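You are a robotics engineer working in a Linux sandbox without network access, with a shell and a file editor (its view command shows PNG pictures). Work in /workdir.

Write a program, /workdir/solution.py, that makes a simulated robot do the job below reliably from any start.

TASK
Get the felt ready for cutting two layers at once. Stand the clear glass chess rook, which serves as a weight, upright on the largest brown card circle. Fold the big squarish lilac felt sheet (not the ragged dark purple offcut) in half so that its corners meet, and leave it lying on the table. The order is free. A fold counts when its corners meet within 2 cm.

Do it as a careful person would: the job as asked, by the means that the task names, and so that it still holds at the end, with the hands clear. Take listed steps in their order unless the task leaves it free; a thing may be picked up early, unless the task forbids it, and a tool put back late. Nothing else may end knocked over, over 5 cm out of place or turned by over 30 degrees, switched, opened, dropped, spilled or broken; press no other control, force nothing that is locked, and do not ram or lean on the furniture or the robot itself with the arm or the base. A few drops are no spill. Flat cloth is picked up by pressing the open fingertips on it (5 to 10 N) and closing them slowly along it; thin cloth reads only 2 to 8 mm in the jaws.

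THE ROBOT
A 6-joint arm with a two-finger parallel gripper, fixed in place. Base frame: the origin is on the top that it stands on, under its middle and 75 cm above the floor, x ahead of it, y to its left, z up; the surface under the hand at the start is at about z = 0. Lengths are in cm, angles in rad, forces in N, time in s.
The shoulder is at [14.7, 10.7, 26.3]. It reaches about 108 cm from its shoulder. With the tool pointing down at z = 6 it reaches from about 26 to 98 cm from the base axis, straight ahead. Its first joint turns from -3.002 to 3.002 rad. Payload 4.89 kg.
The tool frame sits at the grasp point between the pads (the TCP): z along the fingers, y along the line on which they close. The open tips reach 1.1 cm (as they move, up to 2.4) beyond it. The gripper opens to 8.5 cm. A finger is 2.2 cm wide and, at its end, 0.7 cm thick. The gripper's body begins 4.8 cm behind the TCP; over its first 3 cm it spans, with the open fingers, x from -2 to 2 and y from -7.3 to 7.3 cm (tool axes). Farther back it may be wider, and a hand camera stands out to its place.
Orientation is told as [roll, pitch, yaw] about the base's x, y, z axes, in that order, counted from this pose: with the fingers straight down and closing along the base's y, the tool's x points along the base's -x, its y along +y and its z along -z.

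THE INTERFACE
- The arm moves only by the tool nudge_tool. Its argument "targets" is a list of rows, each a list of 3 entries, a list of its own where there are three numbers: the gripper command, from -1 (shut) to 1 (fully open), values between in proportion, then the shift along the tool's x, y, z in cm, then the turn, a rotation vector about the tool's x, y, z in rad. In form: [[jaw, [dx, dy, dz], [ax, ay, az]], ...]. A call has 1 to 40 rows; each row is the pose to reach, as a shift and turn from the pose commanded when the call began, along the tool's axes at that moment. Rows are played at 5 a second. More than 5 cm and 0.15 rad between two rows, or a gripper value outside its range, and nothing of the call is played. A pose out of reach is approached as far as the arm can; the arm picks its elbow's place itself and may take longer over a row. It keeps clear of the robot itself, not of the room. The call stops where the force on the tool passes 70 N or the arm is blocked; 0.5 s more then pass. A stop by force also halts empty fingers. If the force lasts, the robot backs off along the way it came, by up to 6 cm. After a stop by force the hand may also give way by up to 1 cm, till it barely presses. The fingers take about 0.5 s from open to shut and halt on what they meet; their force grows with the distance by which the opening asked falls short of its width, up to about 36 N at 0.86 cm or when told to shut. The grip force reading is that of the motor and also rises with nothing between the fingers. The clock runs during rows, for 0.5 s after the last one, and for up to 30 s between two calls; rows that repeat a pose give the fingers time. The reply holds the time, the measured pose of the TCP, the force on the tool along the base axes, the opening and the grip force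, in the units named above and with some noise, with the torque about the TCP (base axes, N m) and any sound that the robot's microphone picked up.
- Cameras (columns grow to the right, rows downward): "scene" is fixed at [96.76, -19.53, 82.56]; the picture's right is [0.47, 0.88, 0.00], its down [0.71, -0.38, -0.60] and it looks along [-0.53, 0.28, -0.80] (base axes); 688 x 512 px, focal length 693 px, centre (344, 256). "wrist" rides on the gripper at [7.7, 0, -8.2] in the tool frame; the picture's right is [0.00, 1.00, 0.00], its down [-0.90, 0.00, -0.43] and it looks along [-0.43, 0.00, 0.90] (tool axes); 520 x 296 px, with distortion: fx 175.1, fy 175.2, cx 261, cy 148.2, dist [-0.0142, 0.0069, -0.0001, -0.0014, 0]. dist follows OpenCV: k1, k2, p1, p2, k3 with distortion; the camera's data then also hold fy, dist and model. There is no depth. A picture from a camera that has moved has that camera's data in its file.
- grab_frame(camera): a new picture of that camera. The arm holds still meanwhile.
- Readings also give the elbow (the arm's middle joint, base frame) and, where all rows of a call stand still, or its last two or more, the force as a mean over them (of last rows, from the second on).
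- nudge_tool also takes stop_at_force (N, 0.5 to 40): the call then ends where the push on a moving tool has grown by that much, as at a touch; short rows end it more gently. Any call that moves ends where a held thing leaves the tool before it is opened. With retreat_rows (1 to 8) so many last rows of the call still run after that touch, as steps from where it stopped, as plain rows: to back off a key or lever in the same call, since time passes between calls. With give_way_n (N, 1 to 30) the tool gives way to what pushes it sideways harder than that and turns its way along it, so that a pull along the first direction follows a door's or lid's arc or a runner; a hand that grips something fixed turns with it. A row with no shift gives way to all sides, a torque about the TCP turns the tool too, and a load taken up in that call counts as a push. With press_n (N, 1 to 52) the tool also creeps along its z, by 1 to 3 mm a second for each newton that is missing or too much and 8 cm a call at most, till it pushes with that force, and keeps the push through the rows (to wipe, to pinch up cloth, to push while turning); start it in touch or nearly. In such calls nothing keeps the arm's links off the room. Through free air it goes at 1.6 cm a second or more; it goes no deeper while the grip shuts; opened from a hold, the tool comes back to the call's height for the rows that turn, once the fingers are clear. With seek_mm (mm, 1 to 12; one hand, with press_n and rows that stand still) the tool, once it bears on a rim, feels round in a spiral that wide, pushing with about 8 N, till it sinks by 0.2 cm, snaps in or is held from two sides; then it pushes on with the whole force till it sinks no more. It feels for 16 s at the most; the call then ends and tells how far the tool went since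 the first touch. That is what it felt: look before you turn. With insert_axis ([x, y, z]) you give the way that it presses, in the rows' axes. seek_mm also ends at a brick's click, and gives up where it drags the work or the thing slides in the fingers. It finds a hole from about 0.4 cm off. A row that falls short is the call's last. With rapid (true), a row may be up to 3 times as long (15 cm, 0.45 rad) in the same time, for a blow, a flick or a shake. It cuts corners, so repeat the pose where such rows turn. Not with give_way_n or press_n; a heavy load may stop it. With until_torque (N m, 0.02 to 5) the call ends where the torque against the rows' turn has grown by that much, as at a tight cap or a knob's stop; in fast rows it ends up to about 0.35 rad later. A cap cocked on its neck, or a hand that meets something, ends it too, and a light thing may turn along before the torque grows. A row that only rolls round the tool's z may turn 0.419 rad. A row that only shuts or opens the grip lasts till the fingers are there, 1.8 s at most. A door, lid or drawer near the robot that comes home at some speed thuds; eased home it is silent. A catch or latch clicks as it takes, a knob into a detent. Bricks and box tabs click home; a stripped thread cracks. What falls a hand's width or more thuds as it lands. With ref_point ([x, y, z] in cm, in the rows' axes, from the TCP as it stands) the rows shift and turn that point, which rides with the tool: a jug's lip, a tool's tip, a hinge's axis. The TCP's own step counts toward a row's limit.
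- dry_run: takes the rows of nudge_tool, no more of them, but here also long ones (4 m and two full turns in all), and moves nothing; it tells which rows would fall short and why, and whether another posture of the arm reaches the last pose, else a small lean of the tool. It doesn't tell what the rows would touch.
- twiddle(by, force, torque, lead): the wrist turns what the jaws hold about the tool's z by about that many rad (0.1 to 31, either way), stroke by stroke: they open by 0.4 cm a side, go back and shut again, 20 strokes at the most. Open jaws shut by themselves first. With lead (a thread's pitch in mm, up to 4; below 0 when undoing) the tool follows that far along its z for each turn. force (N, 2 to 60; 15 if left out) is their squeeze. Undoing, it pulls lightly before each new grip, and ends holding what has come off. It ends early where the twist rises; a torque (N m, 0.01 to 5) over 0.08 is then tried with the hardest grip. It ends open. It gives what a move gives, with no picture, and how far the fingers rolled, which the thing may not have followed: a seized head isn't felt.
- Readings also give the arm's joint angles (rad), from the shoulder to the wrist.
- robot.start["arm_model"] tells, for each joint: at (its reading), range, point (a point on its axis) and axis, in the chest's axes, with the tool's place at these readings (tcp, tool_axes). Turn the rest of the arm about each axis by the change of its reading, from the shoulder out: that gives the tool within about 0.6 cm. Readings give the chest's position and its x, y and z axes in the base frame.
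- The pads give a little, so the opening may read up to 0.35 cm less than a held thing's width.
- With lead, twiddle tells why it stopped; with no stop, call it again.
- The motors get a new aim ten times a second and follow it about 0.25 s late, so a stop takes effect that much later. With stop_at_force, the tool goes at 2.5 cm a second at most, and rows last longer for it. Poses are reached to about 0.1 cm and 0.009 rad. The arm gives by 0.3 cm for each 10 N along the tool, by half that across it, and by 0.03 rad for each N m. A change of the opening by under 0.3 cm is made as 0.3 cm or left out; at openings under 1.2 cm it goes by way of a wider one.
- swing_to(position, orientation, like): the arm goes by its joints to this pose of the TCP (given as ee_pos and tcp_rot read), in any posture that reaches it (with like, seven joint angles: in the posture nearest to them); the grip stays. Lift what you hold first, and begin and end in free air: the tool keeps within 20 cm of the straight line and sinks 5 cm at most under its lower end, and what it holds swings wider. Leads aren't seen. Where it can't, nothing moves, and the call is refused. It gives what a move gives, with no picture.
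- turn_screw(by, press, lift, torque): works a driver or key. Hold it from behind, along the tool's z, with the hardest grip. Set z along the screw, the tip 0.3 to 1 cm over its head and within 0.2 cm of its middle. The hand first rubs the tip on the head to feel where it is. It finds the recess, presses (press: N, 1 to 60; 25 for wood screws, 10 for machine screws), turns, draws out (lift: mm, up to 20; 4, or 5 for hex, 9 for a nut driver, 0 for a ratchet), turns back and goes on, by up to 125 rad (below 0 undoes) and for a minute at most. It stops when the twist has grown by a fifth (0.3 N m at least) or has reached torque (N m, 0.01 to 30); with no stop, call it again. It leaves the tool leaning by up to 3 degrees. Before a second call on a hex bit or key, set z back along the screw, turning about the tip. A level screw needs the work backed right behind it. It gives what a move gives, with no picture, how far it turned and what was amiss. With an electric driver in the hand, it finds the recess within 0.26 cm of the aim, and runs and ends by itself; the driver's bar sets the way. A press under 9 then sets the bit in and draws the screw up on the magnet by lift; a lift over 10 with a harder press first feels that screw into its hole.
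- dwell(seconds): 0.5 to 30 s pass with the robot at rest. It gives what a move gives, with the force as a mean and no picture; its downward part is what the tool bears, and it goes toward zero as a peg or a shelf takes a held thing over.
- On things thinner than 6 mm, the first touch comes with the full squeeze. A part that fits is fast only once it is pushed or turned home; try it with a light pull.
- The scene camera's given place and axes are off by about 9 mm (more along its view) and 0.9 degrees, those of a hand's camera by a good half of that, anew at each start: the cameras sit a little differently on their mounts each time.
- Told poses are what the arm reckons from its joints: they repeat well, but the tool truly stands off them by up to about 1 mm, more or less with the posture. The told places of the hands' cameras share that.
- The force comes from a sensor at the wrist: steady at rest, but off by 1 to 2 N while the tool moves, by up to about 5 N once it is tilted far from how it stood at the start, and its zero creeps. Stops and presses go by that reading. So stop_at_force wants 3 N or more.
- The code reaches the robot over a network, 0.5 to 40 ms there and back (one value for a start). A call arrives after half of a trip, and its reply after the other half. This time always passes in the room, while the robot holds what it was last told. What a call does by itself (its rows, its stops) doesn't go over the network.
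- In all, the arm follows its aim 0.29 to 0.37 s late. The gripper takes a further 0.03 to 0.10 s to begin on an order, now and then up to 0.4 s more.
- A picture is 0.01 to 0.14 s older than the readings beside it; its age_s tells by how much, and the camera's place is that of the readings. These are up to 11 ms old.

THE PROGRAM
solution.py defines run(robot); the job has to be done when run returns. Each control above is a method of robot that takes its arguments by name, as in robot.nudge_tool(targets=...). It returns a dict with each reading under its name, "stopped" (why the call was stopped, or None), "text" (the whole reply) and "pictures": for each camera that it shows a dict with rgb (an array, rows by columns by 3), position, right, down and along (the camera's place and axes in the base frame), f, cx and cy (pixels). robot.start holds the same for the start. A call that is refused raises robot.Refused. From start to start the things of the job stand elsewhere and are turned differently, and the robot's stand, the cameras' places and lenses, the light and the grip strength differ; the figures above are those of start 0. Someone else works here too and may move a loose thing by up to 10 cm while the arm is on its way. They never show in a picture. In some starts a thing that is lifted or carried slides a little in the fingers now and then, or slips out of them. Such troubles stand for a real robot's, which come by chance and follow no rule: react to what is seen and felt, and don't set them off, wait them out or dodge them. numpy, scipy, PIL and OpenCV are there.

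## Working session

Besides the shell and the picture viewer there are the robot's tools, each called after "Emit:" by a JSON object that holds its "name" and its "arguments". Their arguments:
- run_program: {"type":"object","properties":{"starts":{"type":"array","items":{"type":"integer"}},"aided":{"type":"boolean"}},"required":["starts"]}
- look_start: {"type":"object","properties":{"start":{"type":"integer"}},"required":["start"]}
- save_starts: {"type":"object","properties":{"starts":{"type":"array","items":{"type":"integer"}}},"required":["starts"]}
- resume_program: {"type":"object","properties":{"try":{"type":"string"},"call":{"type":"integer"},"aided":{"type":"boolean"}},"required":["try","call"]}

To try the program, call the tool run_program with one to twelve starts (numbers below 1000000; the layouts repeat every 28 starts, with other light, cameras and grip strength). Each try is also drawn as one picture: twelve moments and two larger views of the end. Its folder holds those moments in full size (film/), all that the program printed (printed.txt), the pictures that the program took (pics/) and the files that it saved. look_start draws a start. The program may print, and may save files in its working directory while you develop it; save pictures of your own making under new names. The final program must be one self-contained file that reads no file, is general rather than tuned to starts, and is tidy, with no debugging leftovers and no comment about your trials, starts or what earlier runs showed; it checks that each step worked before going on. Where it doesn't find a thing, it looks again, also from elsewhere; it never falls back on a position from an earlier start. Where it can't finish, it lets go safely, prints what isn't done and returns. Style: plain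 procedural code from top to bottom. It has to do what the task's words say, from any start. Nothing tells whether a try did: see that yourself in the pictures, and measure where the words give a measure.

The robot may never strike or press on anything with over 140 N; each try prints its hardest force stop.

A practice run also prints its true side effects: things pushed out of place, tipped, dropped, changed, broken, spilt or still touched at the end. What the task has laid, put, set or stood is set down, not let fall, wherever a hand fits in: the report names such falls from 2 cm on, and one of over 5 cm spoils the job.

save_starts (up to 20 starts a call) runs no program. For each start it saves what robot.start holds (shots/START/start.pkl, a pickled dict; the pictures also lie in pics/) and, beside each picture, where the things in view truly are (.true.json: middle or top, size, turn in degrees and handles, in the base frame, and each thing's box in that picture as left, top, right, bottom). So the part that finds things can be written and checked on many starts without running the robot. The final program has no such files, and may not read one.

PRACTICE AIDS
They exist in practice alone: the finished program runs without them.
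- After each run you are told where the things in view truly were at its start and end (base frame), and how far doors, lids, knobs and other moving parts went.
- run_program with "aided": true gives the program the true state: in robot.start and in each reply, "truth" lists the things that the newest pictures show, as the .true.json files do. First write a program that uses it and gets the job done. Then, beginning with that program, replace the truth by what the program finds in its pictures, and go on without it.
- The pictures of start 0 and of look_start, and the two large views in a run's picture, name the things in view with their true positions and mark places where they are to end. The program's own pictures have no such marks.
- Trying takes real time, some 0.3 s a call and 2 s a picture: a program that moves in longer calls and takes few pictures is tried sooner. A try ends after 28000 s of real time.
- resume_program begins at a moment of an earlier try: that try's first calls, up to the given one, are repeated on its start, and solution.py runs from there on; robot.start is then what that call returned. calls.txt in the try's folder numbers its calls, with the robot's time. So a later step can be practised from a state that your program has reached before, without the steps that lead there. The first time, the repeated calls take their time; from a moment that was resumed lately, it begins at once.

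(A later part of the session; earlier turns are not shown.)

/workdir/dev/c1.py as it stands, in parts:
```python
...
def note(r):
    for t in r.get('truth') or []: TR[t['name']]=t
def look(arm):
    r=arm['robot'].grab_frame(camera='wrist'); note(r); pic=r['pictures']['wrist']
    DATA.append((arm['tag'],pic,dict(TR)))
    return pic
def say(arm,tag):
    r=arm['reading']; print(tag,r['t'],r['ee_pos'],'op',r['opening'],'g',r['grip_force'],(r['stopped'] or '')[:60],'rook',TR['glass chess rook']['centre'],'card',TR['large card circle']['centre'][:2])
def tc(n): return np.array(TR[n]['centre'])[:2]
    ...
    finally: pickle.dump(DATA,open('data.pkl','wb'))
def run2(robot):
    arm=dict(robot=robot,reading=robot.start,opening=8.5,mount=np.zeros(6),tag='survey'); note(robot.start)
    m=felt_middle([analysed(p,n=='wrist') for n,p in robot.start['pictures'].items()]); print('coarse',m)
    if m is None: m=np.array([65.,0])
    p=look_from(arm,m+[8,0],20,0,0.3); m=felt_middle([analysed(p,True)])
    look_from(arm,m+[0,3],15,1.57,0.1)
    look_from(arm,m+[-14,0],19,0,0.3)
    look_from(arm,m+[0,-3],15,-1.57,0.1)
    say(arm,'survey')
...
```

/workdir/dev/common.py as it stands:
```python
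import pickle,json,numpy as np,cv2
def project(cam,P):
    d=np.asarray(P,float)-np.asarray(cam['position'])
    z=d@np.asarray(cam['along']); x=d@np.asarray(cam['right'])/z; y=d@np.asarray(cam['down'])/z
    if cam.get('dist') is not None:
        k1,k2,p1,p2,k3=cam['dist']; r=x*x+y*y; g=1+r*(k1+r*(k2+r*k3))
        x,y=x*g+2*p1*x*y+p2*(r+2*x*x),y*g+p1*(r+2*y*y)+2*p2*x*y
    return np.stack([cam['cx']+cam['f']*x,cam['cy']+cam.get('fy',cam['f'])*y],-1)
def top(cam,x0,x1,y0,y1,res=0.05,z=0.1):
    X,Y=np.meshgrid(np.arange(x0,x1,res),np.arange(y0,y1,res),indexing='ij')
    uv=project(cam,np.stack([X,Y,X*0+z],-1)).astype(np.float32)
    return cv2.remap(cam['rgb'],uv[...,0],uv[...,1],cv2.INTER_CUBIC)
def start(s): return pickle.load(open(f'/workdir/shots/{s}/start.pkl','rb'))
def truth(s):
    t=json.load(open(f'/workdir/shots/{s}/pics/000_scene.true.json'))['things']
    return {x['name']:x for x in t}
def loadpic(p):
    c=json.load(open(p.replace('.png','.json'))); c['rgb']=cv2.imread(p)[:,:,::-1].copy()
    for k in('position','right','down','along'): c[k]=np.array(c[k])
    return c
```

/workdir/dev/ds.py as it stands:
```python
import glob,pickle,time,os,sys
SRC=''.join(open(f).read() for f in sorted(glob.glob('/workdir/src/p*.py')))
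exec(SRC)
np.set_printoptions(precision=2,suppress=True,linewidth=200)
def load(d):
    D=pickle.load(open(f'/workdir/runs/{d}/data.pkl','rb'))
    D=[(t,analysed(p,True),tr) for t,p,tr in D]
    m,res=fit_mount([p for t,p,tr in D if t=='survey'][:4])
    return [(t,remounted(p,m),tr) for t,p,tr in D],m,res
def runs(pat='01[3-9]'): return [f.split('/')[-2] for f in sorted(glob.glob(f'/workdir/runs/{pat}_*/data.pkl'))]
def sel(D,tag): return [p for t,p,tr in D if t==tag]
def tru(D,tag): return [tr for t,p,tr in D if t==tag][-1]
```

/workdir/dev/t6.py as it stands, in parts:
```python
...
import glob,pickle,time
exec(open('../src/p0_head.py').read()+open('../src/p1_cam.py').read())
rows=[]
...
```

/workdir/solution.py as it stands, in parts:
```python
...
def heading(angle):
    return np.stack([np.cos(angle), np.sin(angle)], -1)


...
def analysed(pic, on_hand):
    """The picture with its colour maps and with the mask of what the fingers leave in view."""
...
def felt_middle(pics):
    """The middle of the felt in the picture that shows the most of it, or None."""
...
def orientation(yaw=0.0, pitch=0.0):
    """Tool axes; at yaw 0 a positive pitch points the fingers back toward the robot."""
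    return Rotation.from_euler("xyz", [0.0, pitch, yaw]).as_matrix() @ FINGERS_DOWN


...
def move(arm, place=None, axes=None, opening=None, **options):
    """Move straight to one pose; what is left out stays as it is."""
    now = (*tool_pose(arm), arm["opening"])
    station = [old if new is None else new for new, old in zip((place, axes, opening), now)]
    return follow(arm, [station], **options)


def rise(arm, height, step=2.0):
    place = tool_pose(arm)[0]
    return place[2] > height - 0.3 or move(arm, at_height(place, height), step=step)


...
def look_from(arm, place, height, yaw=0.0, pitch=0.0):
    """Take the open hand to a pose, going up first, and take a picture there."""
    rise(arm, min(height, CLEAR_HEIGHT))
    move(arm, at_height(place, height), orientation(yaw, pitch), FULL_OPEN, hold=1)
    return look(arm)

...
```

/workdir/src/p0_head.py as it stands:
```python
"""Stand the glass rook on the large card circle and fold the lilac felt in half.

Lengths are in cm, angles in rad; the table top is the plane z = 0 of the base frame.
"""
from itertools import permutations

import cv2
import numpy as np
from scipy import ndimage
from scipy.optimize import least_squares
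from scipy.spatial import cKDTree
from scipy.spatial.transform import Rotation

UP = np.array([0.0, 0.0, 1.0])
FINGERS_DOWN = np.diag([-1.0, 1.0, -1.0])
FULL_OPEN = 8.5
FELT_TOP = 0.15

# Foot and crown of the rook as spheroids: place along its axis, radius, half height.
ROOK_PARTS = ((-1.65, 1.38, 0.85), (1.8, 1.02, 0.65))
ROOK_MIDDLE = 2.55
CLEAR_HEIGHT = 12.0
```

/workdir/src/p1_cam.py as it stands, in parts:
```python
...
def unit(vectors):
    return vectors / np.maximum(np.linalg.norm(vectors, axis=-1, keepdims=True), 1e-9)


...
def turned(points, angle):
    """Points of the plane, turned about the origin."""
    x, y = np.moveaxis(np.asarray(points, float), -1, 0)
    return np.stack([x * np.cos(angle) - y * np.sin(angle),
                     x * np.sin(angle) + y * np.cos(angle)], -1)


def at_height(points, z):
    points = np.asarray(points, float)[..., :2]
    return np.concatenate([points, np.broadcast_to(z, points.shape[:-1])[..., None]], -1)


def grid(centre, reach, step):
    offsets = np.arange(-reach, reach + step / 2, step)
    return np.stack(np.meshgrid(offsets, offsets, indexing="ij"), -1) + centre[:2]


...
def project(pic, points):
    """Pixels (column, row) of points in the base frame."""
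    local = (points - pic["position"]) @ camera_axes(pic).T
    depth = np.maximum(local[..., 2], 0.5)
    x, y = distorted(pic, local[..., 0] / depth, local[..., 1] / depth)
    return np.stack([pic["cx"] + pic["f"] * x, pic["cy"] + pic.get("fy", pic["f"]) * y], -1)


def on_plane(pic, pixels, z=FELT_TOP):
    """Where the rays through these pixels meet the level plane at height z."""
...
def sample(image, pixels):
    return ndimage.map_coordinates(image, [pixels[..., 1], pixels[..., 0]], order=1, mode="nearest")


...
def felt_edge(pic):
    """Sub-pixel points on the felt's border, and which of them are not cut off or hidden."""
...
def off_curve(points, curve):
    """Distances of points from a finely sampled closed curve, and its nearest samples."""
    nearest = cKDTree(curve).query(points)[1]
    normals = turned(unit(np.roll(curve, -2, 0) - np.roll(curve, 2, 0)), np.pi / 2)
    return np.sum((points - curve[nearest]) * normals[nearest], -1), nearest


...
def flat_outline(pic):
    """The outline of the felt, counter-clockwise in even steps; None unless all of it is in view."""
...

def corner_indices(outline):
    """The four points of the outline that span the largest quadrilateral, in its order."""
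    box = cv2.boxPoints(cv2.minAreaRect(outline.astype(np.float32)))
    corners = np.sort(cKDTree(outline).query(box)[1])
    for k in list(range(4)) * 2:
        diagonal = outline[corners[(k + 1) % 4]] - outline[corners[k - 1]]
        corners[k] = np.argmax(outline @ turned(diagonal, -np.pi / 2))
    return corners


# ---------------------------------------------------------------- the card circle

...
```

View /workdir/dev/a.png

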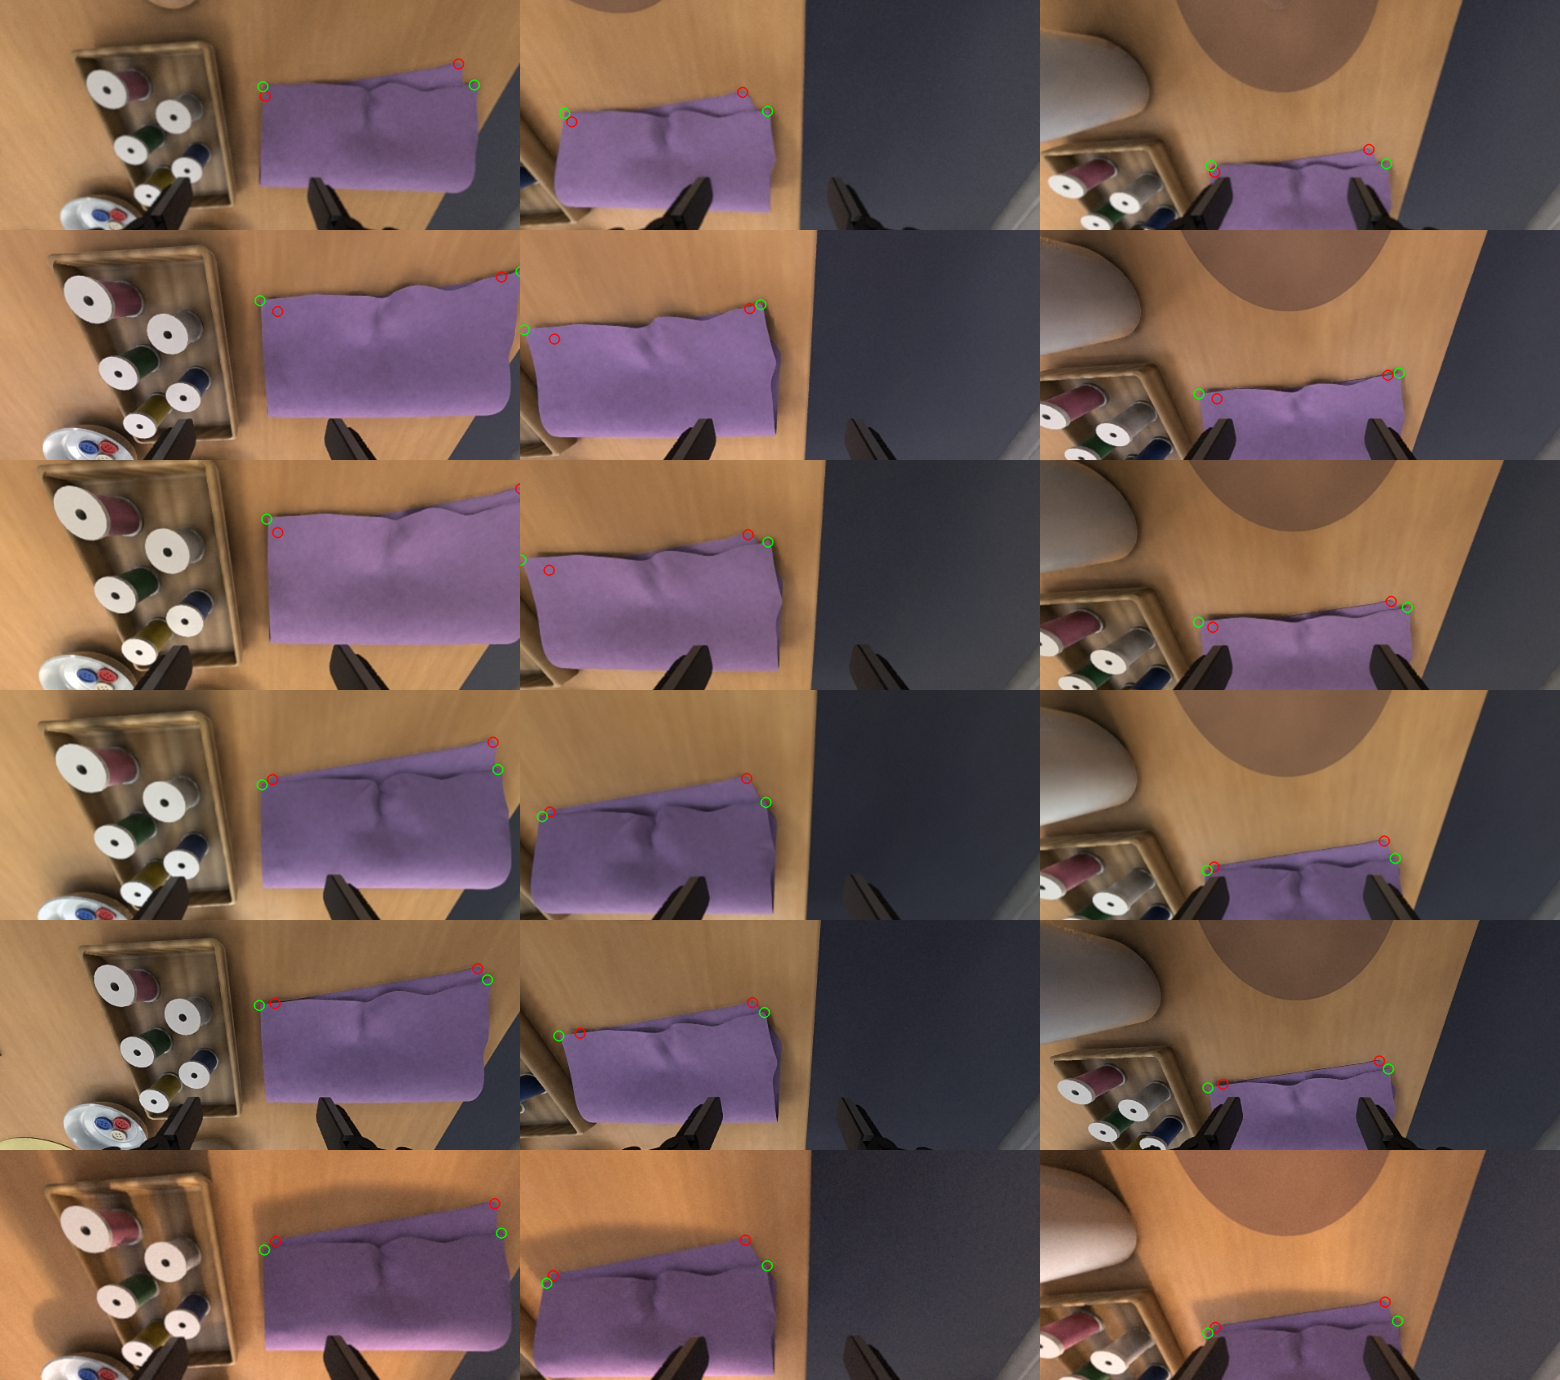

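```bash
cd /workdir; cat > src/p2_fold.py <<'E'


# ---------------------------------------------------------------- the folded felt

def sheet_model(outline):
    """The flat sheet: its corners and a map of the signed distance from its outline.

    The corners are ordered so that 1 is to go onto 0 and 2 onto 3. That brings together the two
    opposite sides that are most alike in length, the one farther from the robot on top."""
    corners = sheet_corners(outline)
    sides = np.linalg.norm(np.roll(corners, -1, 0) - corners, axis=1)
    if abs(sides[0] - sides[2]) < abs(sides[1] - sides[3]):
        corners = np.roll(corners, 1, 0)
    if np.linalg.norm(corners[1] + corners[2]) < np.linalg.norm(corners[0] + corners[3]):
        corners = np.roll(corners, 2, 0)
    places = grid(corners.mean(0), 30, 0.15)
    return {"corners": corners, "origin": places[0, 0], "step": 0.15,
            "distance": off_curve(places, outline)[0].T}


def outside_sheet(sheet, points):
    return sample(sheet["distance"], (points - sheet["origin"]) / sheet["step"])


def slid_corners(sheet, slide):
    """Where the corners would lie if the sheet were still flat, but shifted and turned by slide."""
    pivot = sheet["corners"][[0, 3]].mean(0)
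    return pivot + slide[:2] + turned(sheet["corners"] - pivot, slide[2])


def outside_fold(sheet, shape, feet, leans):
    """How far lines of sight (foot + height * lean) pass outside of the folded sheet.

    shape: the lower layer's slide (3), the upper layer's two corners (3 each), the height of the
    rounded fold at both ends, and how straight the upper layer climbs to it at both ends."""
    flat, spread = sheet["corners"], slid_corners(sheet, shape[:3])
    tips, humps, straight = shape[3:9].reshape(2, 3), shape[9:11], shape[11:13]
    lower = outside_sheet(sheet, flat[0] + turned(feet + FELT_TOP * leans - spread[0], -shape[2]))

    back = spread[1:3] - tips[:, :2]
    crest = tips[:, :2] + back / 2 - 0.85 * humps[:, None] * unit(back)
    climb = np.linalg.norm(crest - tips[:, :2], axis=1)
    edge = tips[1, :2] - tips[0, :2]
    z = np.ones(len(feet))
    for _ in range(5):
        spots = feet + z[:, None] * leans - tips[0, :2]
        share, inward = spots @ edge / (edge @ edge), spots @ turned(unit(edge), -np.pi / 2)
        blend = np.clip(np.stack([1 - share, share], -1), 0, 1)
        part = np.clip(inward / (blend @ climb), 0, 1) * np.pi / 2
        lift = blend @ (humps - tips[:, 2]) * np.sin(part) ** (2 - np.minimum(blend @ straight, 1.2))
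        z = blend @ tips[:, 2] + lift
    flat_edge = flat[2] - flat[1]
    inward = np.sign(inward) * np.hypot(inward, lift)
    upper = outside_sheet(sheet, flat[1] + np.outer(share, flat_edge)
                          + np.outer(inward, turned(unit(flat_edge), np.pi / 2)))

    away, radius = turned(unit(crest[1] - crest[0]), -np.pi / 2), blend @ humps / 2
    beyond = (feet + radius[:, None] * leans - crest[0]) @ away / np.hypot(1, leans @ away) - radius
    return np.maximum(np.minimum(lower, upper), beyond), inward


def fit_fold(sheet, pics, slide, doubt):
    """Fit both layers to the outlines in these pictures, given the lower layer's last known slide
    and how far off that may be. Gives the shape and the share of the outline that it explains."""
    edges = [(pic, edge[0][edge[1]][::2]) for pic in pics if (edge := felt_edge(pic)) is not None]
    if len(edges) < 2:
        return None, 0.0
    feet = np.vstack([on_plane(pic, pixels, 0.0) for pic, pixels in edges])
    leans = np.vstack([on_plane(pic, pixels, 1.0) for pic, pixels in edges]) - feet
    width = np.linalg.norm(sheet["corners"][2] - sheet["corners"][1])

    def misfit(shape, tolerance, weights):
        spread, tips = slid_corners(sheet, shape[:3]), shape[3:9].reshape(2, 3)
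        diagonals = np.linalg.norm(spread[[2, 1]] - tips[:, :2], axis=1)
        unusual = np.r_[(shape[:3] - slide) * [1, 1, 15] / doubt,
                        (np.linalg.norm(tips[1] - tips[0]) - width + PLEAT) / 0.3,
                        (diagonals[0] - diagonals[1]) / 0.5, (tips[:, 2] - 0.4) / 0.4,
                        (shape[9:11] - 3.6) / 0.8, (shape[11:13] - 0.3) / 0.5]
        gaps = outside_fold(sheet, shape, feet, leans)[0]
        return np.r_[0.15 * unusual, weights * tolerance * np.arctan(gaps / tolerance)]

    def refined(shape, tolerance, weights=1.0):
        return least_squares(misfit, shape, args=(tolerance, weights), max_nfev=25)

    spread = slid_corners(sheet, slide)
    near, far = spread[[0, 3]].mean(0), spread[1:3].mean(0)
    fits = []
    for short, skew in product((-2.0, 1.0, 4.0, 8.0), (-0.07, 0.07)):
        way = turned(unit(far - near), skew)
        tips = spread[1:3] - np.outer((2 * spread[1:3] - near - far) @ way - short, way)
        fits.append(refined(np.r_[slide, at_height(tips, 0.4).ravel(), 3.6, 3.6, 0.3, 0.3], 0.6))
    shape = min(fits, key=lambda fit: fit.cost).x
    inward = outside_fold(sheet, shape, feet, leans)[1]
    shape = refined(shape, 0.2, np.interp(inward, [3, 9], [1.0, 0.15])).x
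    return shape, np.mean(np.abs(outside_fold(sheet, shape, feet, leans)[0]) < 0.5)
E
python3 - <<'E'
s=open('src/p1_cam.py').read()
a=s.index('def corner_indices'); b=s.index('# ---------------------------------------------------------------- the card')
s=s[:a]+'''def sheet_corners(outline):
    """The corners that span the largest quadrilateral, counter-clockwise. Blur rounds them off,
    so each is taken where the stretches of outline before and after it would cross."""
    tree = cKDTree(outline)
    picks = np.sort(tree.query(cv2.boxPoints(cv2.minAreaRect(outline.astype(np.float32))))[1])
    for k in list(range(4)) * 2:
        diagonal = outline[picks[(k + 1) % 4]] - outline[picks[k - 1]]
        picks[k] = np.argmax(outline @ turned(diagonal, -np.pi / 2))
    corners = outline[picks]
    for k in list(range(4)) * 2:
        stretches = outline[(tree.query(corners[k])[1] + np.outer([-1, 1], range(6, 24))) % len(outline)]
        normals = np.array([np.linalg.svd(part - part.mean(0))[2][1] for part in stretches])
        if abs(np.linalg.det(normals)) > 0.4:
            corners[k] = np.linalg.solve(normals, np.sum(normals * stretches.mean(1), 1))
    return corners


'''+s[b:]
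open('src/p1_cam.py','w').write(s)
h=open('src/p0_head.py').read().replace('import permutations','import permutations, product')+'PLEAT = 0.5\n'
open('src/p0_head.py','w').write(h)
E
cd dev; cat > t7.py <<'E'
from ds import *
E=[]
for d in runs(sys.argv[1] if len(sys.argv)>1 else '013'):
    D,m,res=load(d)
    o=flat_outline(sel(D,'flat')[0]); sh=sheet_model(o)
    print(d,'flat',(sh['corners']-np.array(tru(D,'flat')['lilac felt sheet']['own_corners'])[:,:2]).ravel())
    slide,doubt=np.zeros(3),1.5
    for k in range(4):
        t0=time.time(); shape,q=fit_fold(sh,sel(D,'fold%d'%k),slide,doubt); slide,doubt=shape[:3],0.2
        T=np.array(tru(D,'fold%d'%k)['lilac felt sheet']['own_corners']); sp=at_height(slid_corners(sh,slide),0.1); tips=shape[3:9].reshape(2,3)
        e=np.r_[(tips[0]-sp[0])-(T[1]-T[0]),(tips[1]-sp[3])-(T[2]-T[3])]; E.append(e)
        print('  ',k,'err',e,'low',(sp[[0,3]]-T[[0,3]])[:,:2].ravel(),shape[9:],'q %.2f t %.1f'%(q,time.time()-t0))
print(np.mean(E,0),np.std(E,0))
E
python3 t7.py; python3 - <<'E'
from common import *
from scipy.spatial.transform import Rotation
X=[]
for s in list(range(28))+list(range(100,120)):
    r=start(s);p=r['pictures']['wrist'];R=Rotation.from_euler('xyz',r['tcp_rot']).as_matrix()@np.diag([-1,1,-1.])
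    X.append([p['f'],*p['rgb'].shape[:2],*(R.T@(p['position']-np.array(r['ee_pos']))),*(R.T@p['along']),p['dist'][0]])
np.set_printoptions(precision=2,suppress=True);print(np.min(X,0),np.max(X,0),np.median(X,0),sep='\n')
E
```

```text
013_start0 flat [-0.07  0.06 -0.15  0.07 -0.12  0.05 -0.16  0.17]
   0 err [ 1.59 -2.27  0.27 -2.42 -2.6   0.16] low [-0.57  1.36 -0.26  1.49] [3.82 3.6  0.3  0.28] q 0.51 t 1.7
   1 err [ 2.05 -1.29 -0.03  0.06 -1.56  0.04] low [-0.77  1.52 -0.37  1.66] [3.69 3.56 0.3  0.25] q 0.46 t 1.8
   2 err [-0.06 -2.88 -0.1  -5.23 -3.93  0.08] low [-0.91  1.56 -0.55  1.71] [3.64 3.36 0.3  0.27] q 0.40 t 1.8
   3 err [ 2.49 -2.13 -0.1  -1.68 -2.78  0.05] low [-0.93  1.58 -0.29  1.74] [3.63 3.24 0.3  0.21] q 0.47 t 1.8
013_start1 flat [-0.1  -0.02  0.01  0.09  0.09  0.14 -0.12  0.12]
   0 err [-5.1   2.12  0.29 -1.61  2.03  0.18] low [-0.09 -0.   -0.2   0.19] [3.68 3.66 0.3  0.3 ] q 0.57 t 1.6
   1 err [-2.44 -1.1  -0.1  -4.64 -1.52  0.11] low [-0.27 -0.08 -0.18  0.12] [3.66 3.64 0.3  0.31] q 0.34 t 1.7
   2 err [-1.59  0.35 -0.11 -1.34  0.36 -0.03] low [-0.13  0.   -0.17  0.18] [3.83 3.61 0.3  0.29] q 0.53 t 1.7
   3 err [-16.19   2.17  -0.1  -14.6    2.01   0.1 ] low [-0.15  0.04 -0.19  0.22] [3.58 3.62 0.3  0.3 ] q 0.48 t 1.7
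013_start10 flat [-0.09  0.16 -0.13  0.06 -0.11  0.16 -0.16  0.26]
   0 err [-2.55 -0.29  0.19 -2.92 -0.21  0.18] low [-0.1   0.18 -0.23  0.26] [3.69 3.64 0.3  0.3 ] q 0.61 t 1.7
   1 err [-6.15 39.79 -0.09 15.22 13.77  0.11] low [-0.57  0.3  -0.5   0.31] [1.   4.99 0.3  0.3 ] q 0.36 t 1.8
   2 err [-13.39   0.25  -0.3  -13.85   0.37   0.1 ] low [-0.36  0.37 -0.22  0.4 ] [3.62 3.58 0.3  0.3 ] q 0.40 t 1.7
   3 err [ 0.54 -0.72 -0.21 -0.84 -0.55  0.05] low [-0.27  0.42 -0.16  0.44] [3.89 3.59 0.3  0.29] q 0.45 t 1.8
013_start2 flat [-0.23 -0.07 -0.27 -0.08 -0.2  -0.12 -0.31  0.01]
   0 err [-0.28 -0.97  0.29 -2.53 -1.02  0.17] low [-0.2  -0.07 -0.33 -0.  ] [4.14 3.61 0.3  0.31] q 0.58 t 1.7
   1 err [ 1.15 -0.05 -0.67  0.46 -0.09  0.08] low [-0.38  0.03 -0.52  0.09] [3.71 3.55 0.3  0.26] q 0.48 t 1.8
   2 err [ 0.41 -0.5  -0.81 -1.02 -0.43 -0.15] low [-0.27  0.07 -0.35  0.13] [3.93 3.59 0.3  0.28] q 0.52 t 1.7
   3 err [ 0.02 -0.33 -0.61 -1.01 -0.25 -0.13] low [-0.26  0.1  -0.33  0.17] [3.99 3.61 0.3  0.29] q 0.51 t 1.8
013_start7 flat [-0.06  0.15 -0.09  0.09 -0.04  0.1  -0.31  0.14]
   0 err [ -7.72  -2.94   0.3  -12.07  -3.69   0.2 ] low [-0.14  0.13 -0.29  0.21] [3.62 3.56 0.3  0.3 ] q 0.50 t 1.7
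   1 err [ 0.83 -0.03 -0.3   0.34 -0.14  0.15] low [-0.28  0.24 -0.5   0.31] [3.75 3.59 0.3  0.3 ] q 0.46 t 1.7
   2 err [-11.54  -0.95  -0.3  -13.4   -1.28   0.1 ] low [-0.21  0.26 -0.33  0.34] [3.62 3.59 0.3  0.3 ] q 0.49 t 1.7
   3 err [-0.14 -0.45 -0.31 -1.28 -0.69  0.05] low [-0.13  0.32 -0.33  0.39] [3.83 3.56 0.3  0.28] q 0.53 t 1.7
013_start9 flat [-0.07  0.01 -0.21 -0.01 -0.14 -0.1  -0.24 -0.02]
   0 err [-1.51 -0.63  0.29 -2.61 -0.8   0.15] low [-0.12 -0.05 -0.3   0.01] [3.86 3.58 0.3  0.28] q 0.53 t 1.8
   1 err [-13.04   3.27  -0.2   -9.66   3.1    0.1 ] low [-0.14 -0.01 -0.26  0.06] [3.65 3.62 0.3  0.3 ] q 0.39 t 1.9
   2 err [ 1.84 -3.26 -0.2  -4.31 -4.5   0.11] low [-0.35  0.1  -0.24  0.08] [3.66 3.66 0.3  0.32] q 0.35 t 1.7
   3 err [ 1.11 -1.72 -0.2  -1.98 -1.97  0.01] low [-0.28  0.02 -0.2   0.09] [3.64 3.6  0.3  0.31] q 0.44 t 1.7
[-2.9   1.06 -0.13 -3.46 -0.26  0.08] [5.41 8.22 0.3  6.05 3.43 0.09]
[175.1  296.   520.     7.42  -0.19  -8.22  -0.43  -0.     0.9   -0.01]
[175.1  296.   520.     7.84   0.2   -7.93  -0.43   0.     0.9   -0.01]
[175.1  296.   520.     7.69   0.02  -8.18  -0.43  -0.     0.9   -0.01]
```

```bash
cd /workdir; sed -i 's/normals = turned(unit(np.roll(curve, -2, 0) - np.roll(curve, 2, 0)), np.pi \/ 2)/normals = turned(unit(np.roll(curve, -2, 0) - np.roll(curve, 2, 0)), -np.pi \/ 2)/' src/p1_cam.py; cd dev; python3 t7.py; python3 - <<'E'
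from ds import *
for d in runs()[:2]:
    D,m,res=load(d); print([p['position'] for p in sel(D,'fold0')+sel(D,'fold1')])
E
```

```text
013_start0 flat [-0.07  0.06 -0.15  0.07 -0.12  0.05 -0.16  0.17]
   0 err [ 0.08 -0.15  0.18  0.07  0.06  0.18] low [-0.11  0.12 -0.2   0.2 ] [4.21 3.44 0.58 0.46] q 1.00 t 1.6
   1 err [ 0.11 -0.16  0.12  0.83  0.16  0.21] low [-0.1   0.17 -0.15  0.26] [2.98 3.03 0.5  0.44] q 0.95 t 1.7
   2 err [-0.12 -0.08  0.14  0.82  0.26  0.16] low [ 0.19  0.11 -0.31  0.15] [2.91 2.84 0.5  0.39] q 0.96 t 1.8
   3 err [ 0.04 -0.08  0.08  1.04  0.27  0.18] low [-0.03  0.14 -0.19  0.2 ] [2.8  2.95 0.48 0.46] q 0.95 t 1.7
013_start1 flat [-0.1  -0.02  0.01  0.09  0.09  0.14 -0.12  0.12]
   0 err [-0.07  0.12  0.18  0.93  0.09  0.57] low [-0.09 -0.   -0.19  0.19] [3.75 3.99 0.66 0.92] q 1.00 t 1.5
   1 err [-0.04  0.07  0.14  0.85  0.22  0.17] low [ 0.06 -0.01 -0.24  0.14] [2.98 2.61 0.47 0.79] q 0.95 t 1.8
   2 err [ 0.2  -0.04  0.16  0.15  0.09  0.12] low [-0.06 -0.01 -0.21  0.15] [3.1  2.91 0.34 0.42] q 0.97 t 2.1
   3 err [0.19 0.   0.09 0.25 0.01 0.22] low [-0.08 -0.02 -0.21  0.15] [2.97 2.89 0.44 0.42] q 0.99 t 1.7
013_start10 flat [-0.09  0.16 -0.13  0.06 -0.11  0.16 -0.16  0.26]
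   0 err [ 0.08 -0.2   0.12  0.17  0.01  0.12] low [-0.1   0.18 -0.22  0.26] [4.08 4.42 0.63 0.35] q 1.00 t 1.7
   1 err [-0.32  0.02  0.04  1.09  0.52  0.19] low [ 0.41  0.11 -0.42 -0.01] [ 2.71  3.88  0.71 -0.06] q 0.97 t 1.7
   2 err [ 0.02 -0.19 -0.01  0.94  0.26  0.09] low [-0.03  0.21 -0.22  0.19] [2.67 3.95 0.69 0.53] q 0.98 t 1.8
   3 err [ 0.08 -0.15  0.02  0.97  0.27  0.1 ] low [-0.    0.22 -0.19  0.2 ] [2.72 3.81 0.64 0.63] q 0.97 t 1.8
013_start2 flat [-0.23 -0.07 -0.27 -0.08 -0.2  -0.12 -0.31  0.01]
   0 err [ 0.11 -0.05  0.15  0.68  0.2   0.45] low [-0.22 -0.11 -0.3  -0.04] [3.93 3.96 0.62 0.7 ] q 1.00 t 1.7
   1 err [-0.04  0.11 -0.1   1.03  0.4   0.2 ] low [ 0.05 -0.16 -0.33 -0.14] [3.29 2.85 0.88 0.7 ] q 0.97 t 2.0
   2 err [ 0.4  -0.09 -0.29  0.29  0.16  0.01] low [-0.21 -0.11 -0.29 -0.04] [3.44 2.92 0.67 0.54] q 0.99 t 2.1
   3 err [ 0.31 -0.16 -0.11  0.2   0.13  0.07] low [-0.21 -0.1  -0.29 -0.03] [4.18 3.08 0.44 0.34] q 0.98 t 2.1
013_start7 flat [-0.06  0.15 -0.09  0.09 -0.04  0.1  -0.31  0.14]
   0 err [ 0.06 -0.11  0.1   1.02  0.15  0.46] low [-0.13  0.1  -0.28  0.18] [3.84 3.73 0.57 1.06] q 0.99 t 1.5
   1 err [-0.1  -0.02 -0.08  0.86  0.32  0.3 ] low [ 0.12  0.03 -0.4   0.05] [2.6  2.88 0.84 0.65] q 0.95 t 2.2
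   2 err [ 0.25 -0.09 -0.01  0.18 -0.    0.22] low [-0.13  0.09 -0.29  0.17] [2.82 2.97 0.59 0.35] q 0.98 t 1.8
   3 err [ 0.17 -0.17  0.    0.16 -0.03  0.28] low [-0.11  0.09 -0.28  0.16] [2.84 3.09 0.4  0.28] q 0.98 t 1.7
013_start9 flat [-0.07  0.01 -0.21 -0.01 -0.14 -0.1  -0.24 -0.02]
   0 err [-0.04 -0.08  0.15  0.11 -0.03  0.24] low [-0.12 -0.07 -0.29 -0.01] [4.04 3.68 0.59 0.58] q 1.00 t 1.8
   1 err [-0.   -0.1  -0.06  0.88  0.14  0.25] low [ 0.06 -0.03 -0.25  0.01] [ 2.8   3.45  0.84 -0.22] q 0.97 t 2.1
   2 err [-0.09 -0.11  0.01  0.84  0.26  0.31] low [ 0.08 -0.   -0.26 -0.09] [2.98 3.39 0.47 0.32] q 0.97 t 1.7
   3 err [-0.   -0.21 -0.01  0.67  0.07 -0.12] low [-0.02  0.   -0.26  0.03] [2.79 3.17 0.65 0.56] q 0.98 t 2.0
[ 0.05 -0.08  0.04  0.63  0.17  0.21] [0.15 0.09 0.11 0.36 0.13 0.14]
[array([54.  , -9.26, 17.81]), array([52.09, 12.87, 17.78]), array([45.57,  1.66, 17.68]), array([55.34, -9.54, 17.79]), array([52.87, 12.57, 17.7 ]), array([46.52,  1.27, 17.73])]
[array([54.74, -9.97, 16.19]), array([52.49, 12.15, 16.22]), array([46.12,  0.69, 16.2 ]), array([55.4 , -9.88, 16.19]), array([53.51, 12.26, 16.15]), array([46.88,  0.91, 16.23])]
```

```bash
cd /workdir/dev; cat > sh3.py <<'E'
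from ds import *
rows=[]
for a in sys.argv[1:]:
    d,K=a.split(':');K=int(K)
    D,m,res=load(d); sh=sheet_model(flat_outline(sel(D,'flat')[0])); slide,doubt=np.zeros(3),1.5
    for k in sorted({0,K}):
        shape,q=fit_fold(sh,sel(D,'fold%d'%k),slide,doubt); slide,doubt=shape[:3],0.2
    T=np.array(tru(D,'fold%d'%k)['lilac felt sheet']['own_corners']); r=[]
    for p in sel(D,'fold%d'%k)[:2]:
        Z=3; im=cv2.resize(p['rgb'][:,:,::-1],None,fx=Z,fy=Z,interpolation=cv2.INTER_CUBIC)
        c=int(np.clip(project(p,T).mean(0)[0],140,380)); x0=(c-140)*Z; y0=20*Z; im=im[y0:200*Z,x0:x0+280*Z].copy()
        X,Y=np.meshgrid(np.arange(im.shape[1]),np.arange(im.shape[0])); px=np.stack([(X+x0+.5)/Z-.5,(Y+y0+.5)/Z-.5],-1).reshape(-1,2)
        f=on_plane(p,px,0.); g=outside_fold(sh,shape,f,on_plane(p,px,1.)-f)[0].reshape(X.shape)
        im[(np.abs(g)<0.02)]=(0,255,255)
        for P,col in ((T,(0,0,255)),(shape[3:9].reshape(2,3),(0,255,0))):
            for q in project(p,P): cv2.circle(im,(int((q[0]+.5)*Z-x0),int((q[1]+.5)*Z-y0)),4,col,1)
        r.append(im)
    rows.append(np.hstack(r))
cv2.imwrite('a.png',np.vstack(rows))
E
python3 sh3.py 013_start10:2 013_start7:0
```

```text
(no output)
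```

View /workdir/dev/a.png

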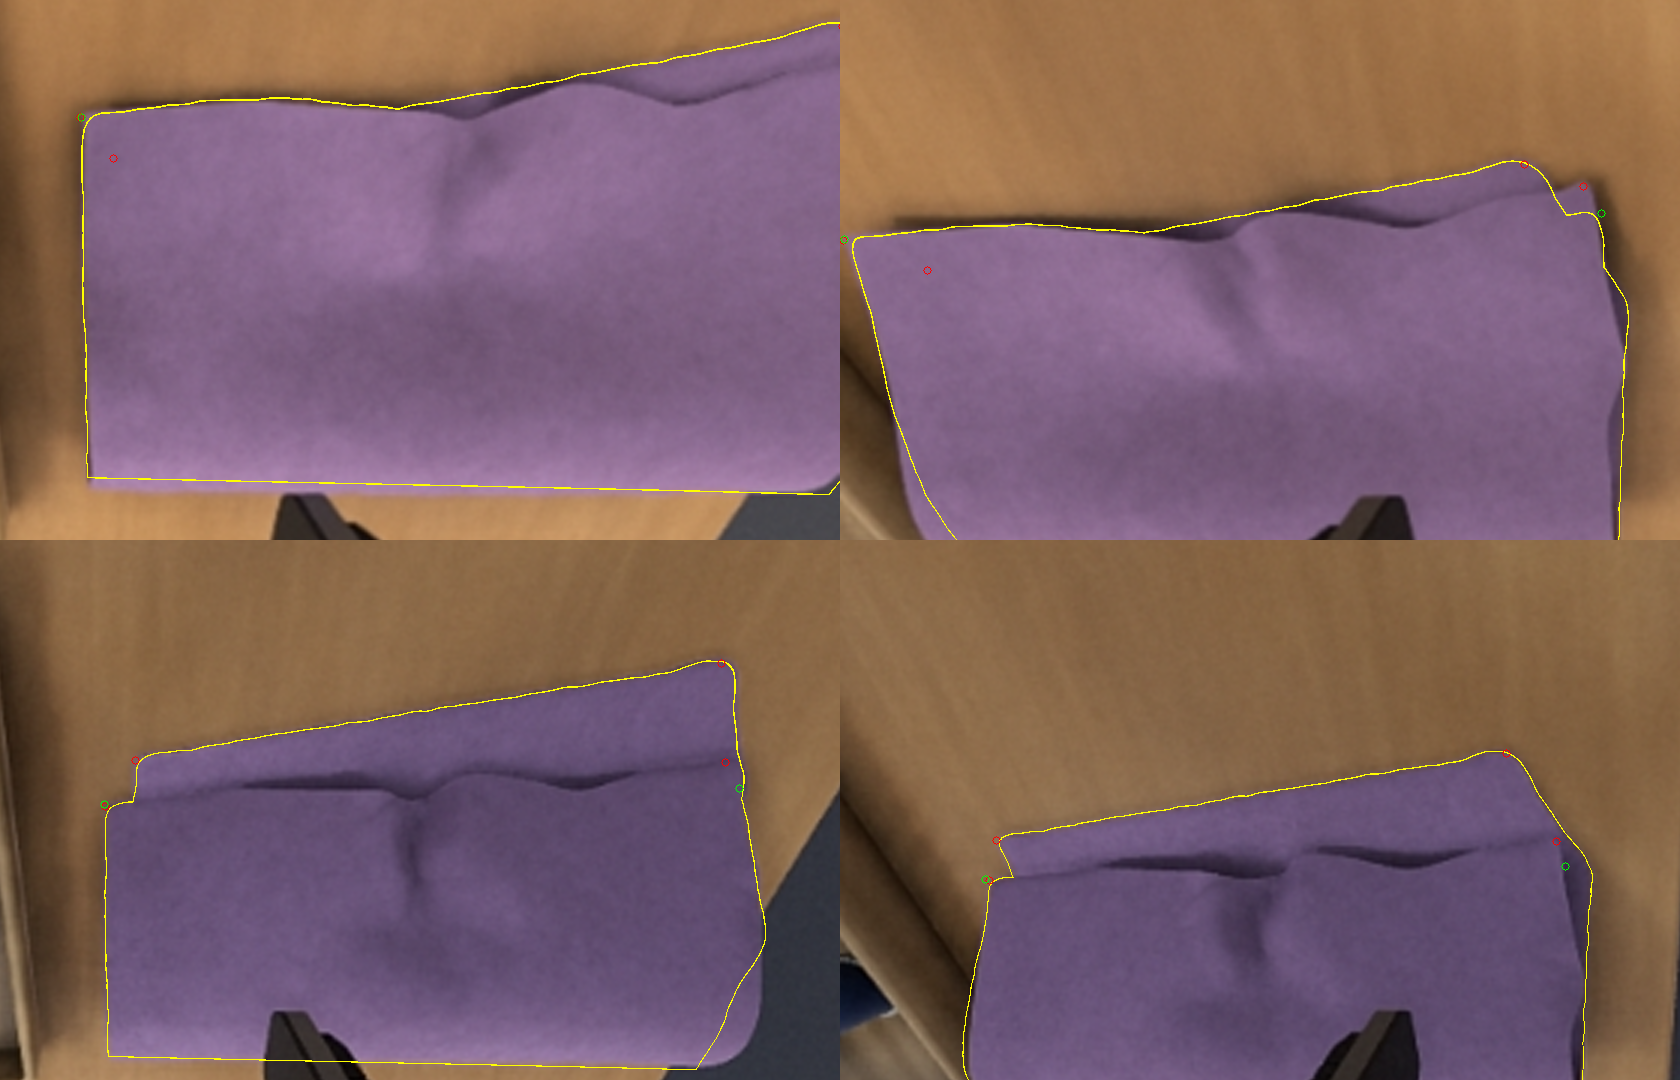

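```bash
cd /workdir; python3 - <<'E'
s=open('src/p2_fold.py').read()
s=s.replace('''    inward = np.sign(inward) * np.hypot(inward, lift)
''','''    inward = np.sign(inward) * np.hypot(inward, lift) - shape[13] * 2 * blend.min(1)
    share = 0.5 + (share - 0.5) * np.interp(
        inward, [0, 9], [1, np.linalg.norm(edge) / np.linalg.norm(flat_edge)])
''').replace('(shape[11:13] - 0.3) / 0.5]','(shape[11:] - 0.5) / [0.4, 0.4, 0.1]]').replace('3.6, 3.6, 0.3, 0.3]','3.6, 3.6, 0.5, 0.5, 0.5]')
open('src/p2_fold.py','w').write(s)
E
cd dev; python3 t7.py
```

```text
013_start0 flat [-0.07  0.06 -0.15  0.07 -0.12  0.05 -0.16  0.17]
   0 err [-0.   -0.12  0.15  0.04 -0.    0.19] low [-0.12  0.13 -0.2   0.22] [4.11 3.3  0.59 0.5  0.33] q 1.00 t 2.4
   1 err [-0.12 -0.13  0.04  0.04  0.06  0.12] low [ 0.04  0.1  -0.12  0.17] [2.98 2.93 0.59 0.18 0.56] q 0.97 t 2.8
   2 err [-0.13 -0.12  0.04  0.11  0.02  0.07] low [ 0.05  0.14 -0.18  0.22] [2.8  2.83 0.65 0.24 0.57] q 0.95 t 2.7
   3 err [-0.01 -0.08  0.01  0.14  0.09  0.09] low [-0.05  0.1  -0.17  0.16] [2.82 2.81 0.55 0.08 0.61] q 0.95 t 2.6
013_start1 flat [-0.1  -0.02  0.01  0.09  0.09  0.14 -0.12  0.12]
   0 err [-0.11  0.16  0.17  0.86  0.29  0.44] low [-0.09 -0.   -0.19  0.19] [3.74 3.89 0.66 0.82 0.49] q 1.00 t 2.5
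   1 err [-0.13  0.08  0.08  0.13  0.08  0.09] low [ 0.07 -0.04 -0.21  0.11] [2.93 2.71 0.55 0.33 0.52] q 0.89 t 2.8
   2 err [0.06 0.03 0.14 0.1  0.06 0.12] low [-0.05 -0.01 -0.21  0.15] [2.91 2.8  0.47 0.42 0.55] q 0.97 t 2.4
   3 err [ 0.05  0.08  0.1   0.18 -0.03  0.23] low [-0.08 -0.02 -0.21  0.15] [2.85 2.79 0.46 0.39 0.53] q 0.96 t 2.1
013_start10 flat [-0.09  0.16 -0.13  0.06 -0.11  0.16 -0.16  0.26]
   0 err [ 0.03 -0.14  0.14  0.13 -0.06  0.14] low [-0.1   0.18 -0.22  0.26] [4.02 4.54 0.62 0.41 0.5 ] q 1.00 t 2.1
   1 err [-0.03 -0.13  0.    0.16  0.09 -0.01] low [ 0.04  0.23 -0.19  0.21] [2.65 2.74 0.74 0.37 0.52] q 0.90 t 2.1
   2 err [-0.   -0.21 -0.05  0.18  0.12  0.03] low [-0.05  0.2  -0.21  0.18] [2.68 2.74 0.71 0.56 0.5 ] q 0.89 t 2.3
   3 err [ 0.02 -0.16 -0.03  0.13  0.16  0.03] low [ 0.01  0.18 -0.19  0.16] [2.73 2.62 0.68 0.65 0.52] q 0.86 t 2.5
013_start2 flat [-0.23 -0.07 -0.27 -0.08 -0.2  -0.12 -0.31  0.01]
   0 err [ 0.1  -0.03  0.15  0.12  0.01  0.32] low [-0.22 -0.11 -0.3  -0.04] [3.92 3.81 0.62 0.57 0.49] q 1.00 t 2.2
   1 err [ 0.    0.07 -0.1   0.14  0.11  0.1 ] low [-0.09 -0.13 -0.23 -0.07] [4.19 2.81 0.49 0.37 0.59] q 0.97 t 2.5
   2 err [ 0.21  0.03 -0.3   0.18  0.12  0.03] low [-0.2  -0.11 -0.29 -0.04] [4.18 2.88 0.65 0.4  0.51] q 0.99 t 2.5
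   3 err [ 0.11 -0.06 -0.09  0.08  0.09  0.08] low [-0.2  -0.11 -0.29 -0.04] [4.24 3.03 0.51 0.23 0.51] q 0.99 t 2.3
013_start7 flat [-0.06  0.15 -0.09  0.09 -0.04  0.1  -0.31  0.14]
   0 err [ 0.05 -0.09  0.14  0.72  0.08  0.53] low [-0.13  0.1  -0.28  0.18] [4.04 3.7  0.45 0.85 0.5 ] q 0.99 t 1.7
   1 err [ 0.02 -0.12 -0.13  0.05  0.    0.18] low [-0.09  0.1  -0.25  0.17] [2.59 2.77 0.84 0.51 0.54] q 0.83 t 2.5
   2 err [ 0.12 -0.02 -0.03  0.11 -0.04  0.22] low [-0.14  0.09 -0.28  0.17] [2.66 2.87 0.69 0.34 0.52] q 0.88 t 2.2
   3 err [ 0.04 -0.11 -0.    0.1  -0.06  0.27] low [-0.1   0.09 -0.28  0.16] [2.67 2.99 0.51 0.28 0.52] q 0.89 t 2.1
013_start9 flat [-0.07  0.01 -0.21 -0.01 -0.14 -0.1  -0.24 -0.02]
   0 err [-0.08 -0.03  0.16  0.07 -0.09  0.27] low [-0.12 -0.07 -0.29 -0.01] [3.98 3.62 0.6  0.57 0.5 ] q 1.00 t 2.0
   1 err [-0.11 -0.08 -0.07  0.15  0.01  0.09] low [ 0.08 -0.07 -0.25 -0.03] [ 2.82  3.2   0.81 -0.16  0.55] q 0.96 t 2.3
   2 err [-0.19 -0.08  0.    0.06  0.12  0.19] low [ 0.1  -0.05 -0.25 -0.14] [2.99 2.98 0.46 0.11 0.55] q 0.94 t 2.1
   3 err [-0.11 -0.18 -0.07  0.15 -0.02 -0.09] low [ 0.   -0.02 -0.26  0.  ] [2.72 3.03 0.75 0.31 0.51] q 0.88 t 2.3
[-0.01 -0.06  0.02  0.17  0.05  0.16] [0.1  0.09 0.11 0.19 0.08 0.14]
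```

```bash
cd /workdir/dev; cat > sh4.py <<'E'
from ds import *
rows=[]
for d in runs('013'):
    D,m,res=load(d); r=[]
    for t,p,tr in D:
        if t in('survey','near','grip','held','placed'):
            c=np.array(tr['glass chess rook']['centre']); q=project(p,c); s=int(175*8/np.linalg.norm(c-p['position']))
            r.append(cv2.resize(cv2.getRectSubPix(p['rgb'][:,:,::-1].copy(),(s,s),tuple(q)),(160,160),interpolation=cv2.INTER_CUBIC))
    rows.append(np.hstack(r))
cv2.imwrite('a.png',np.vstack(rows))
E
python3 sh4.py
```

```text
(no output)
```

View /workdir/dev/a.png

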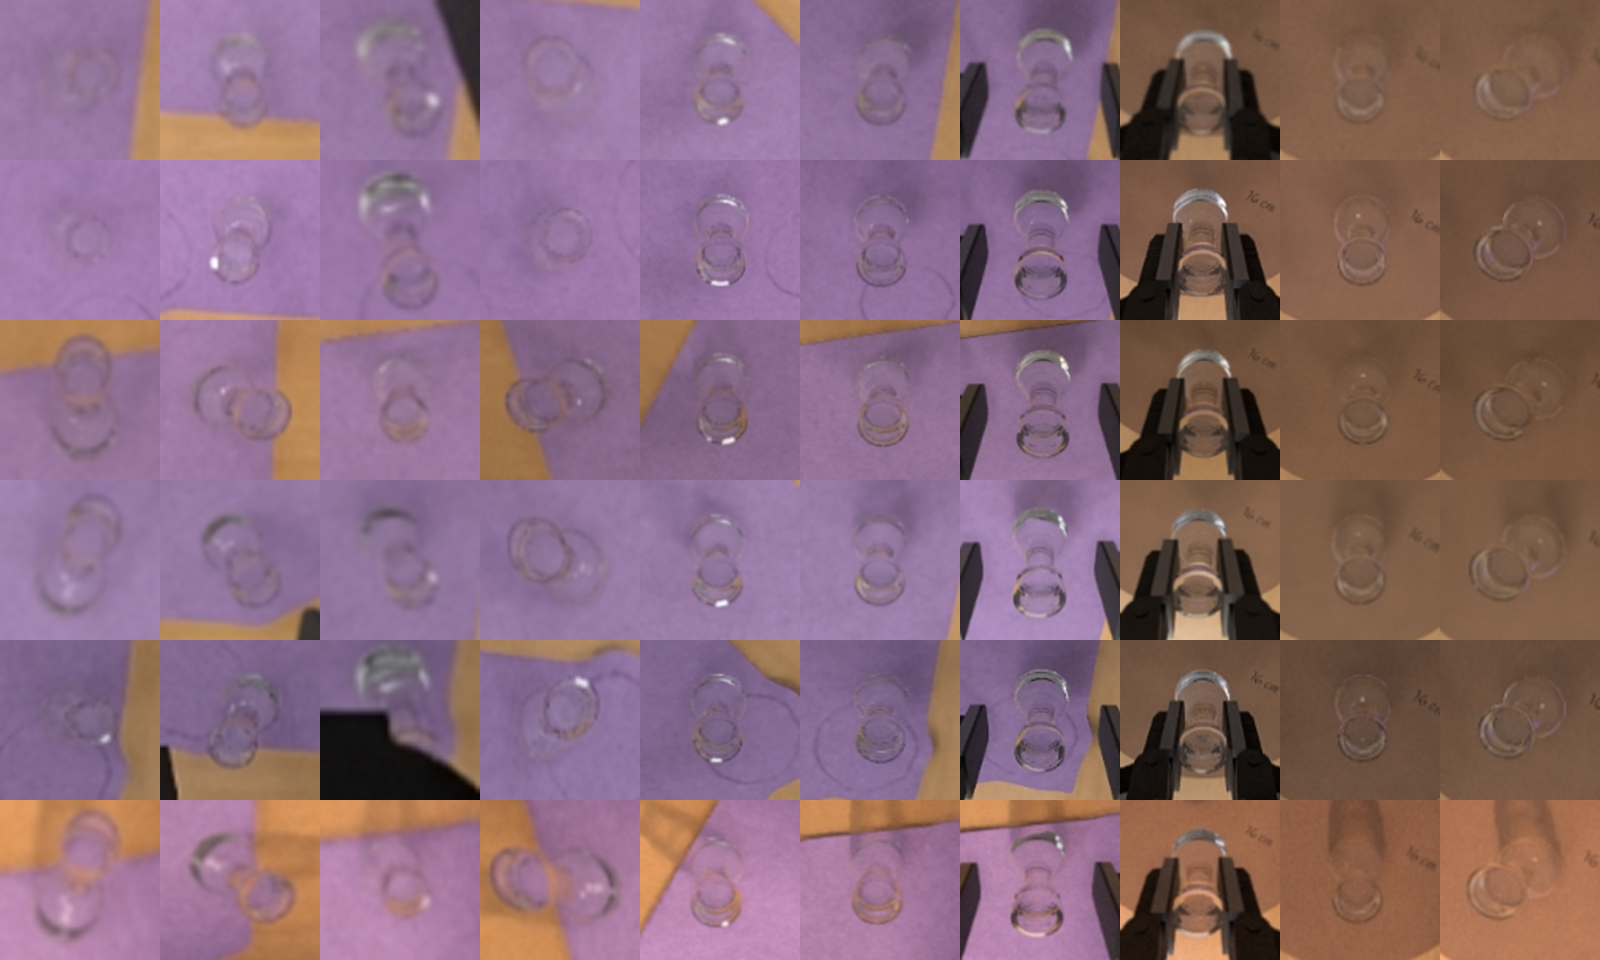

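```bash
cd /workdir; python3 - <<'E'
s=open('dev/c1.py').read()
s=s[:s.index('def run2')]+'''
def surv(arm,m,tag):
    arm['tag']=tag
    p=look_from(arm,m+[8,0],20,0,0.3); m=felt_middle([analysed(p,True)])
    look_from(arm,m+[0,-4],14,1.57,0.0)
    look_from(arm,m+[-14,0],19,0,0.3)
    look_from(arm,m+[0,4],14,-1.57,0.0)
    return m
def near(arm,tag,rng):
    arm['tag']=tag; rk=tc('glass chess rook')+rng.uniform(-.5,.5,2)
    move(arm,at_height(rk,12),orientation(-0.6))
    for y in (-0.6,0.3): look_from(arm,rk-heading(y)*1.0,7.5,y,-0.15)
def run2(robot):
    arm=dict(robot=robot,reading=robot.start,opening=8.5,mount=np.zeros(6),tag='survey'); note(robot.start)
    rng=np.random.default_rng(int(robot.start['ee_pos'][0]*100))
    m=felt_middle([analysed(p,n=='wrist') for n,p in robot.start['pictures'].items()])
    if m is None: m=np.array([65.,0]); print('no coarse')
    m=surv(arm,m,'survey')
    for k in range(2):
        r0=tc('glass chess rook'); near(arm,'near' if k==0 else 'near2',rng); rk=tc('glass chess rook')
        if np.linalg.norm(rk-r0)>.5: say(arm,'MOVED')
        move(arm,at_height(rk,7.5),orientation(),opening=5.5)
        move(arm,at_height(rk,4.5),step=0.5,stop_at_force=4); arm['tag']='grip%d'%k; look(arm)
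        if np.linalg.norm(rk-tc('glass chess rook'))>0.5: say(arm,'MOVED late'); rise(arm,10); surv(arm,m,'survey%d'%(k+2)); continue
        move(arm,opening=0,step=1.5)
        goal=m+([[-16,rng.uniform(-6,8)],[17,rng.uniform(-6,8)],[-19,rng.uniform(-5,5)]][rng.integers(3)] if k==0 else [rng.uniform(-24,4),rng.uniform(-3,5)])
        ok=rise(arm,6.0,0.7) and move(arm,at_height(goal,6.0),step=2.0)
        if not ok: say(arm,'LOST')
        if k==1: move(arm,axes=orientation(rng.uniform(-1.2,1.2),0.9))
        move(arm,at_height(goal,3.0),step=0.25,stop_at_force=3)
        move(arm,opening=5.5,step=1.5); rise(arm,12); surv(arm,m,'survey%d'%(k+2))
    near(arm,'near3',rng); print(TR['glass chess rook'])
'''
open('dev/c2.py','w').write(s)
E
cat src/p*.py dev/c2.py > solution.py
```

```text
(no output)
```

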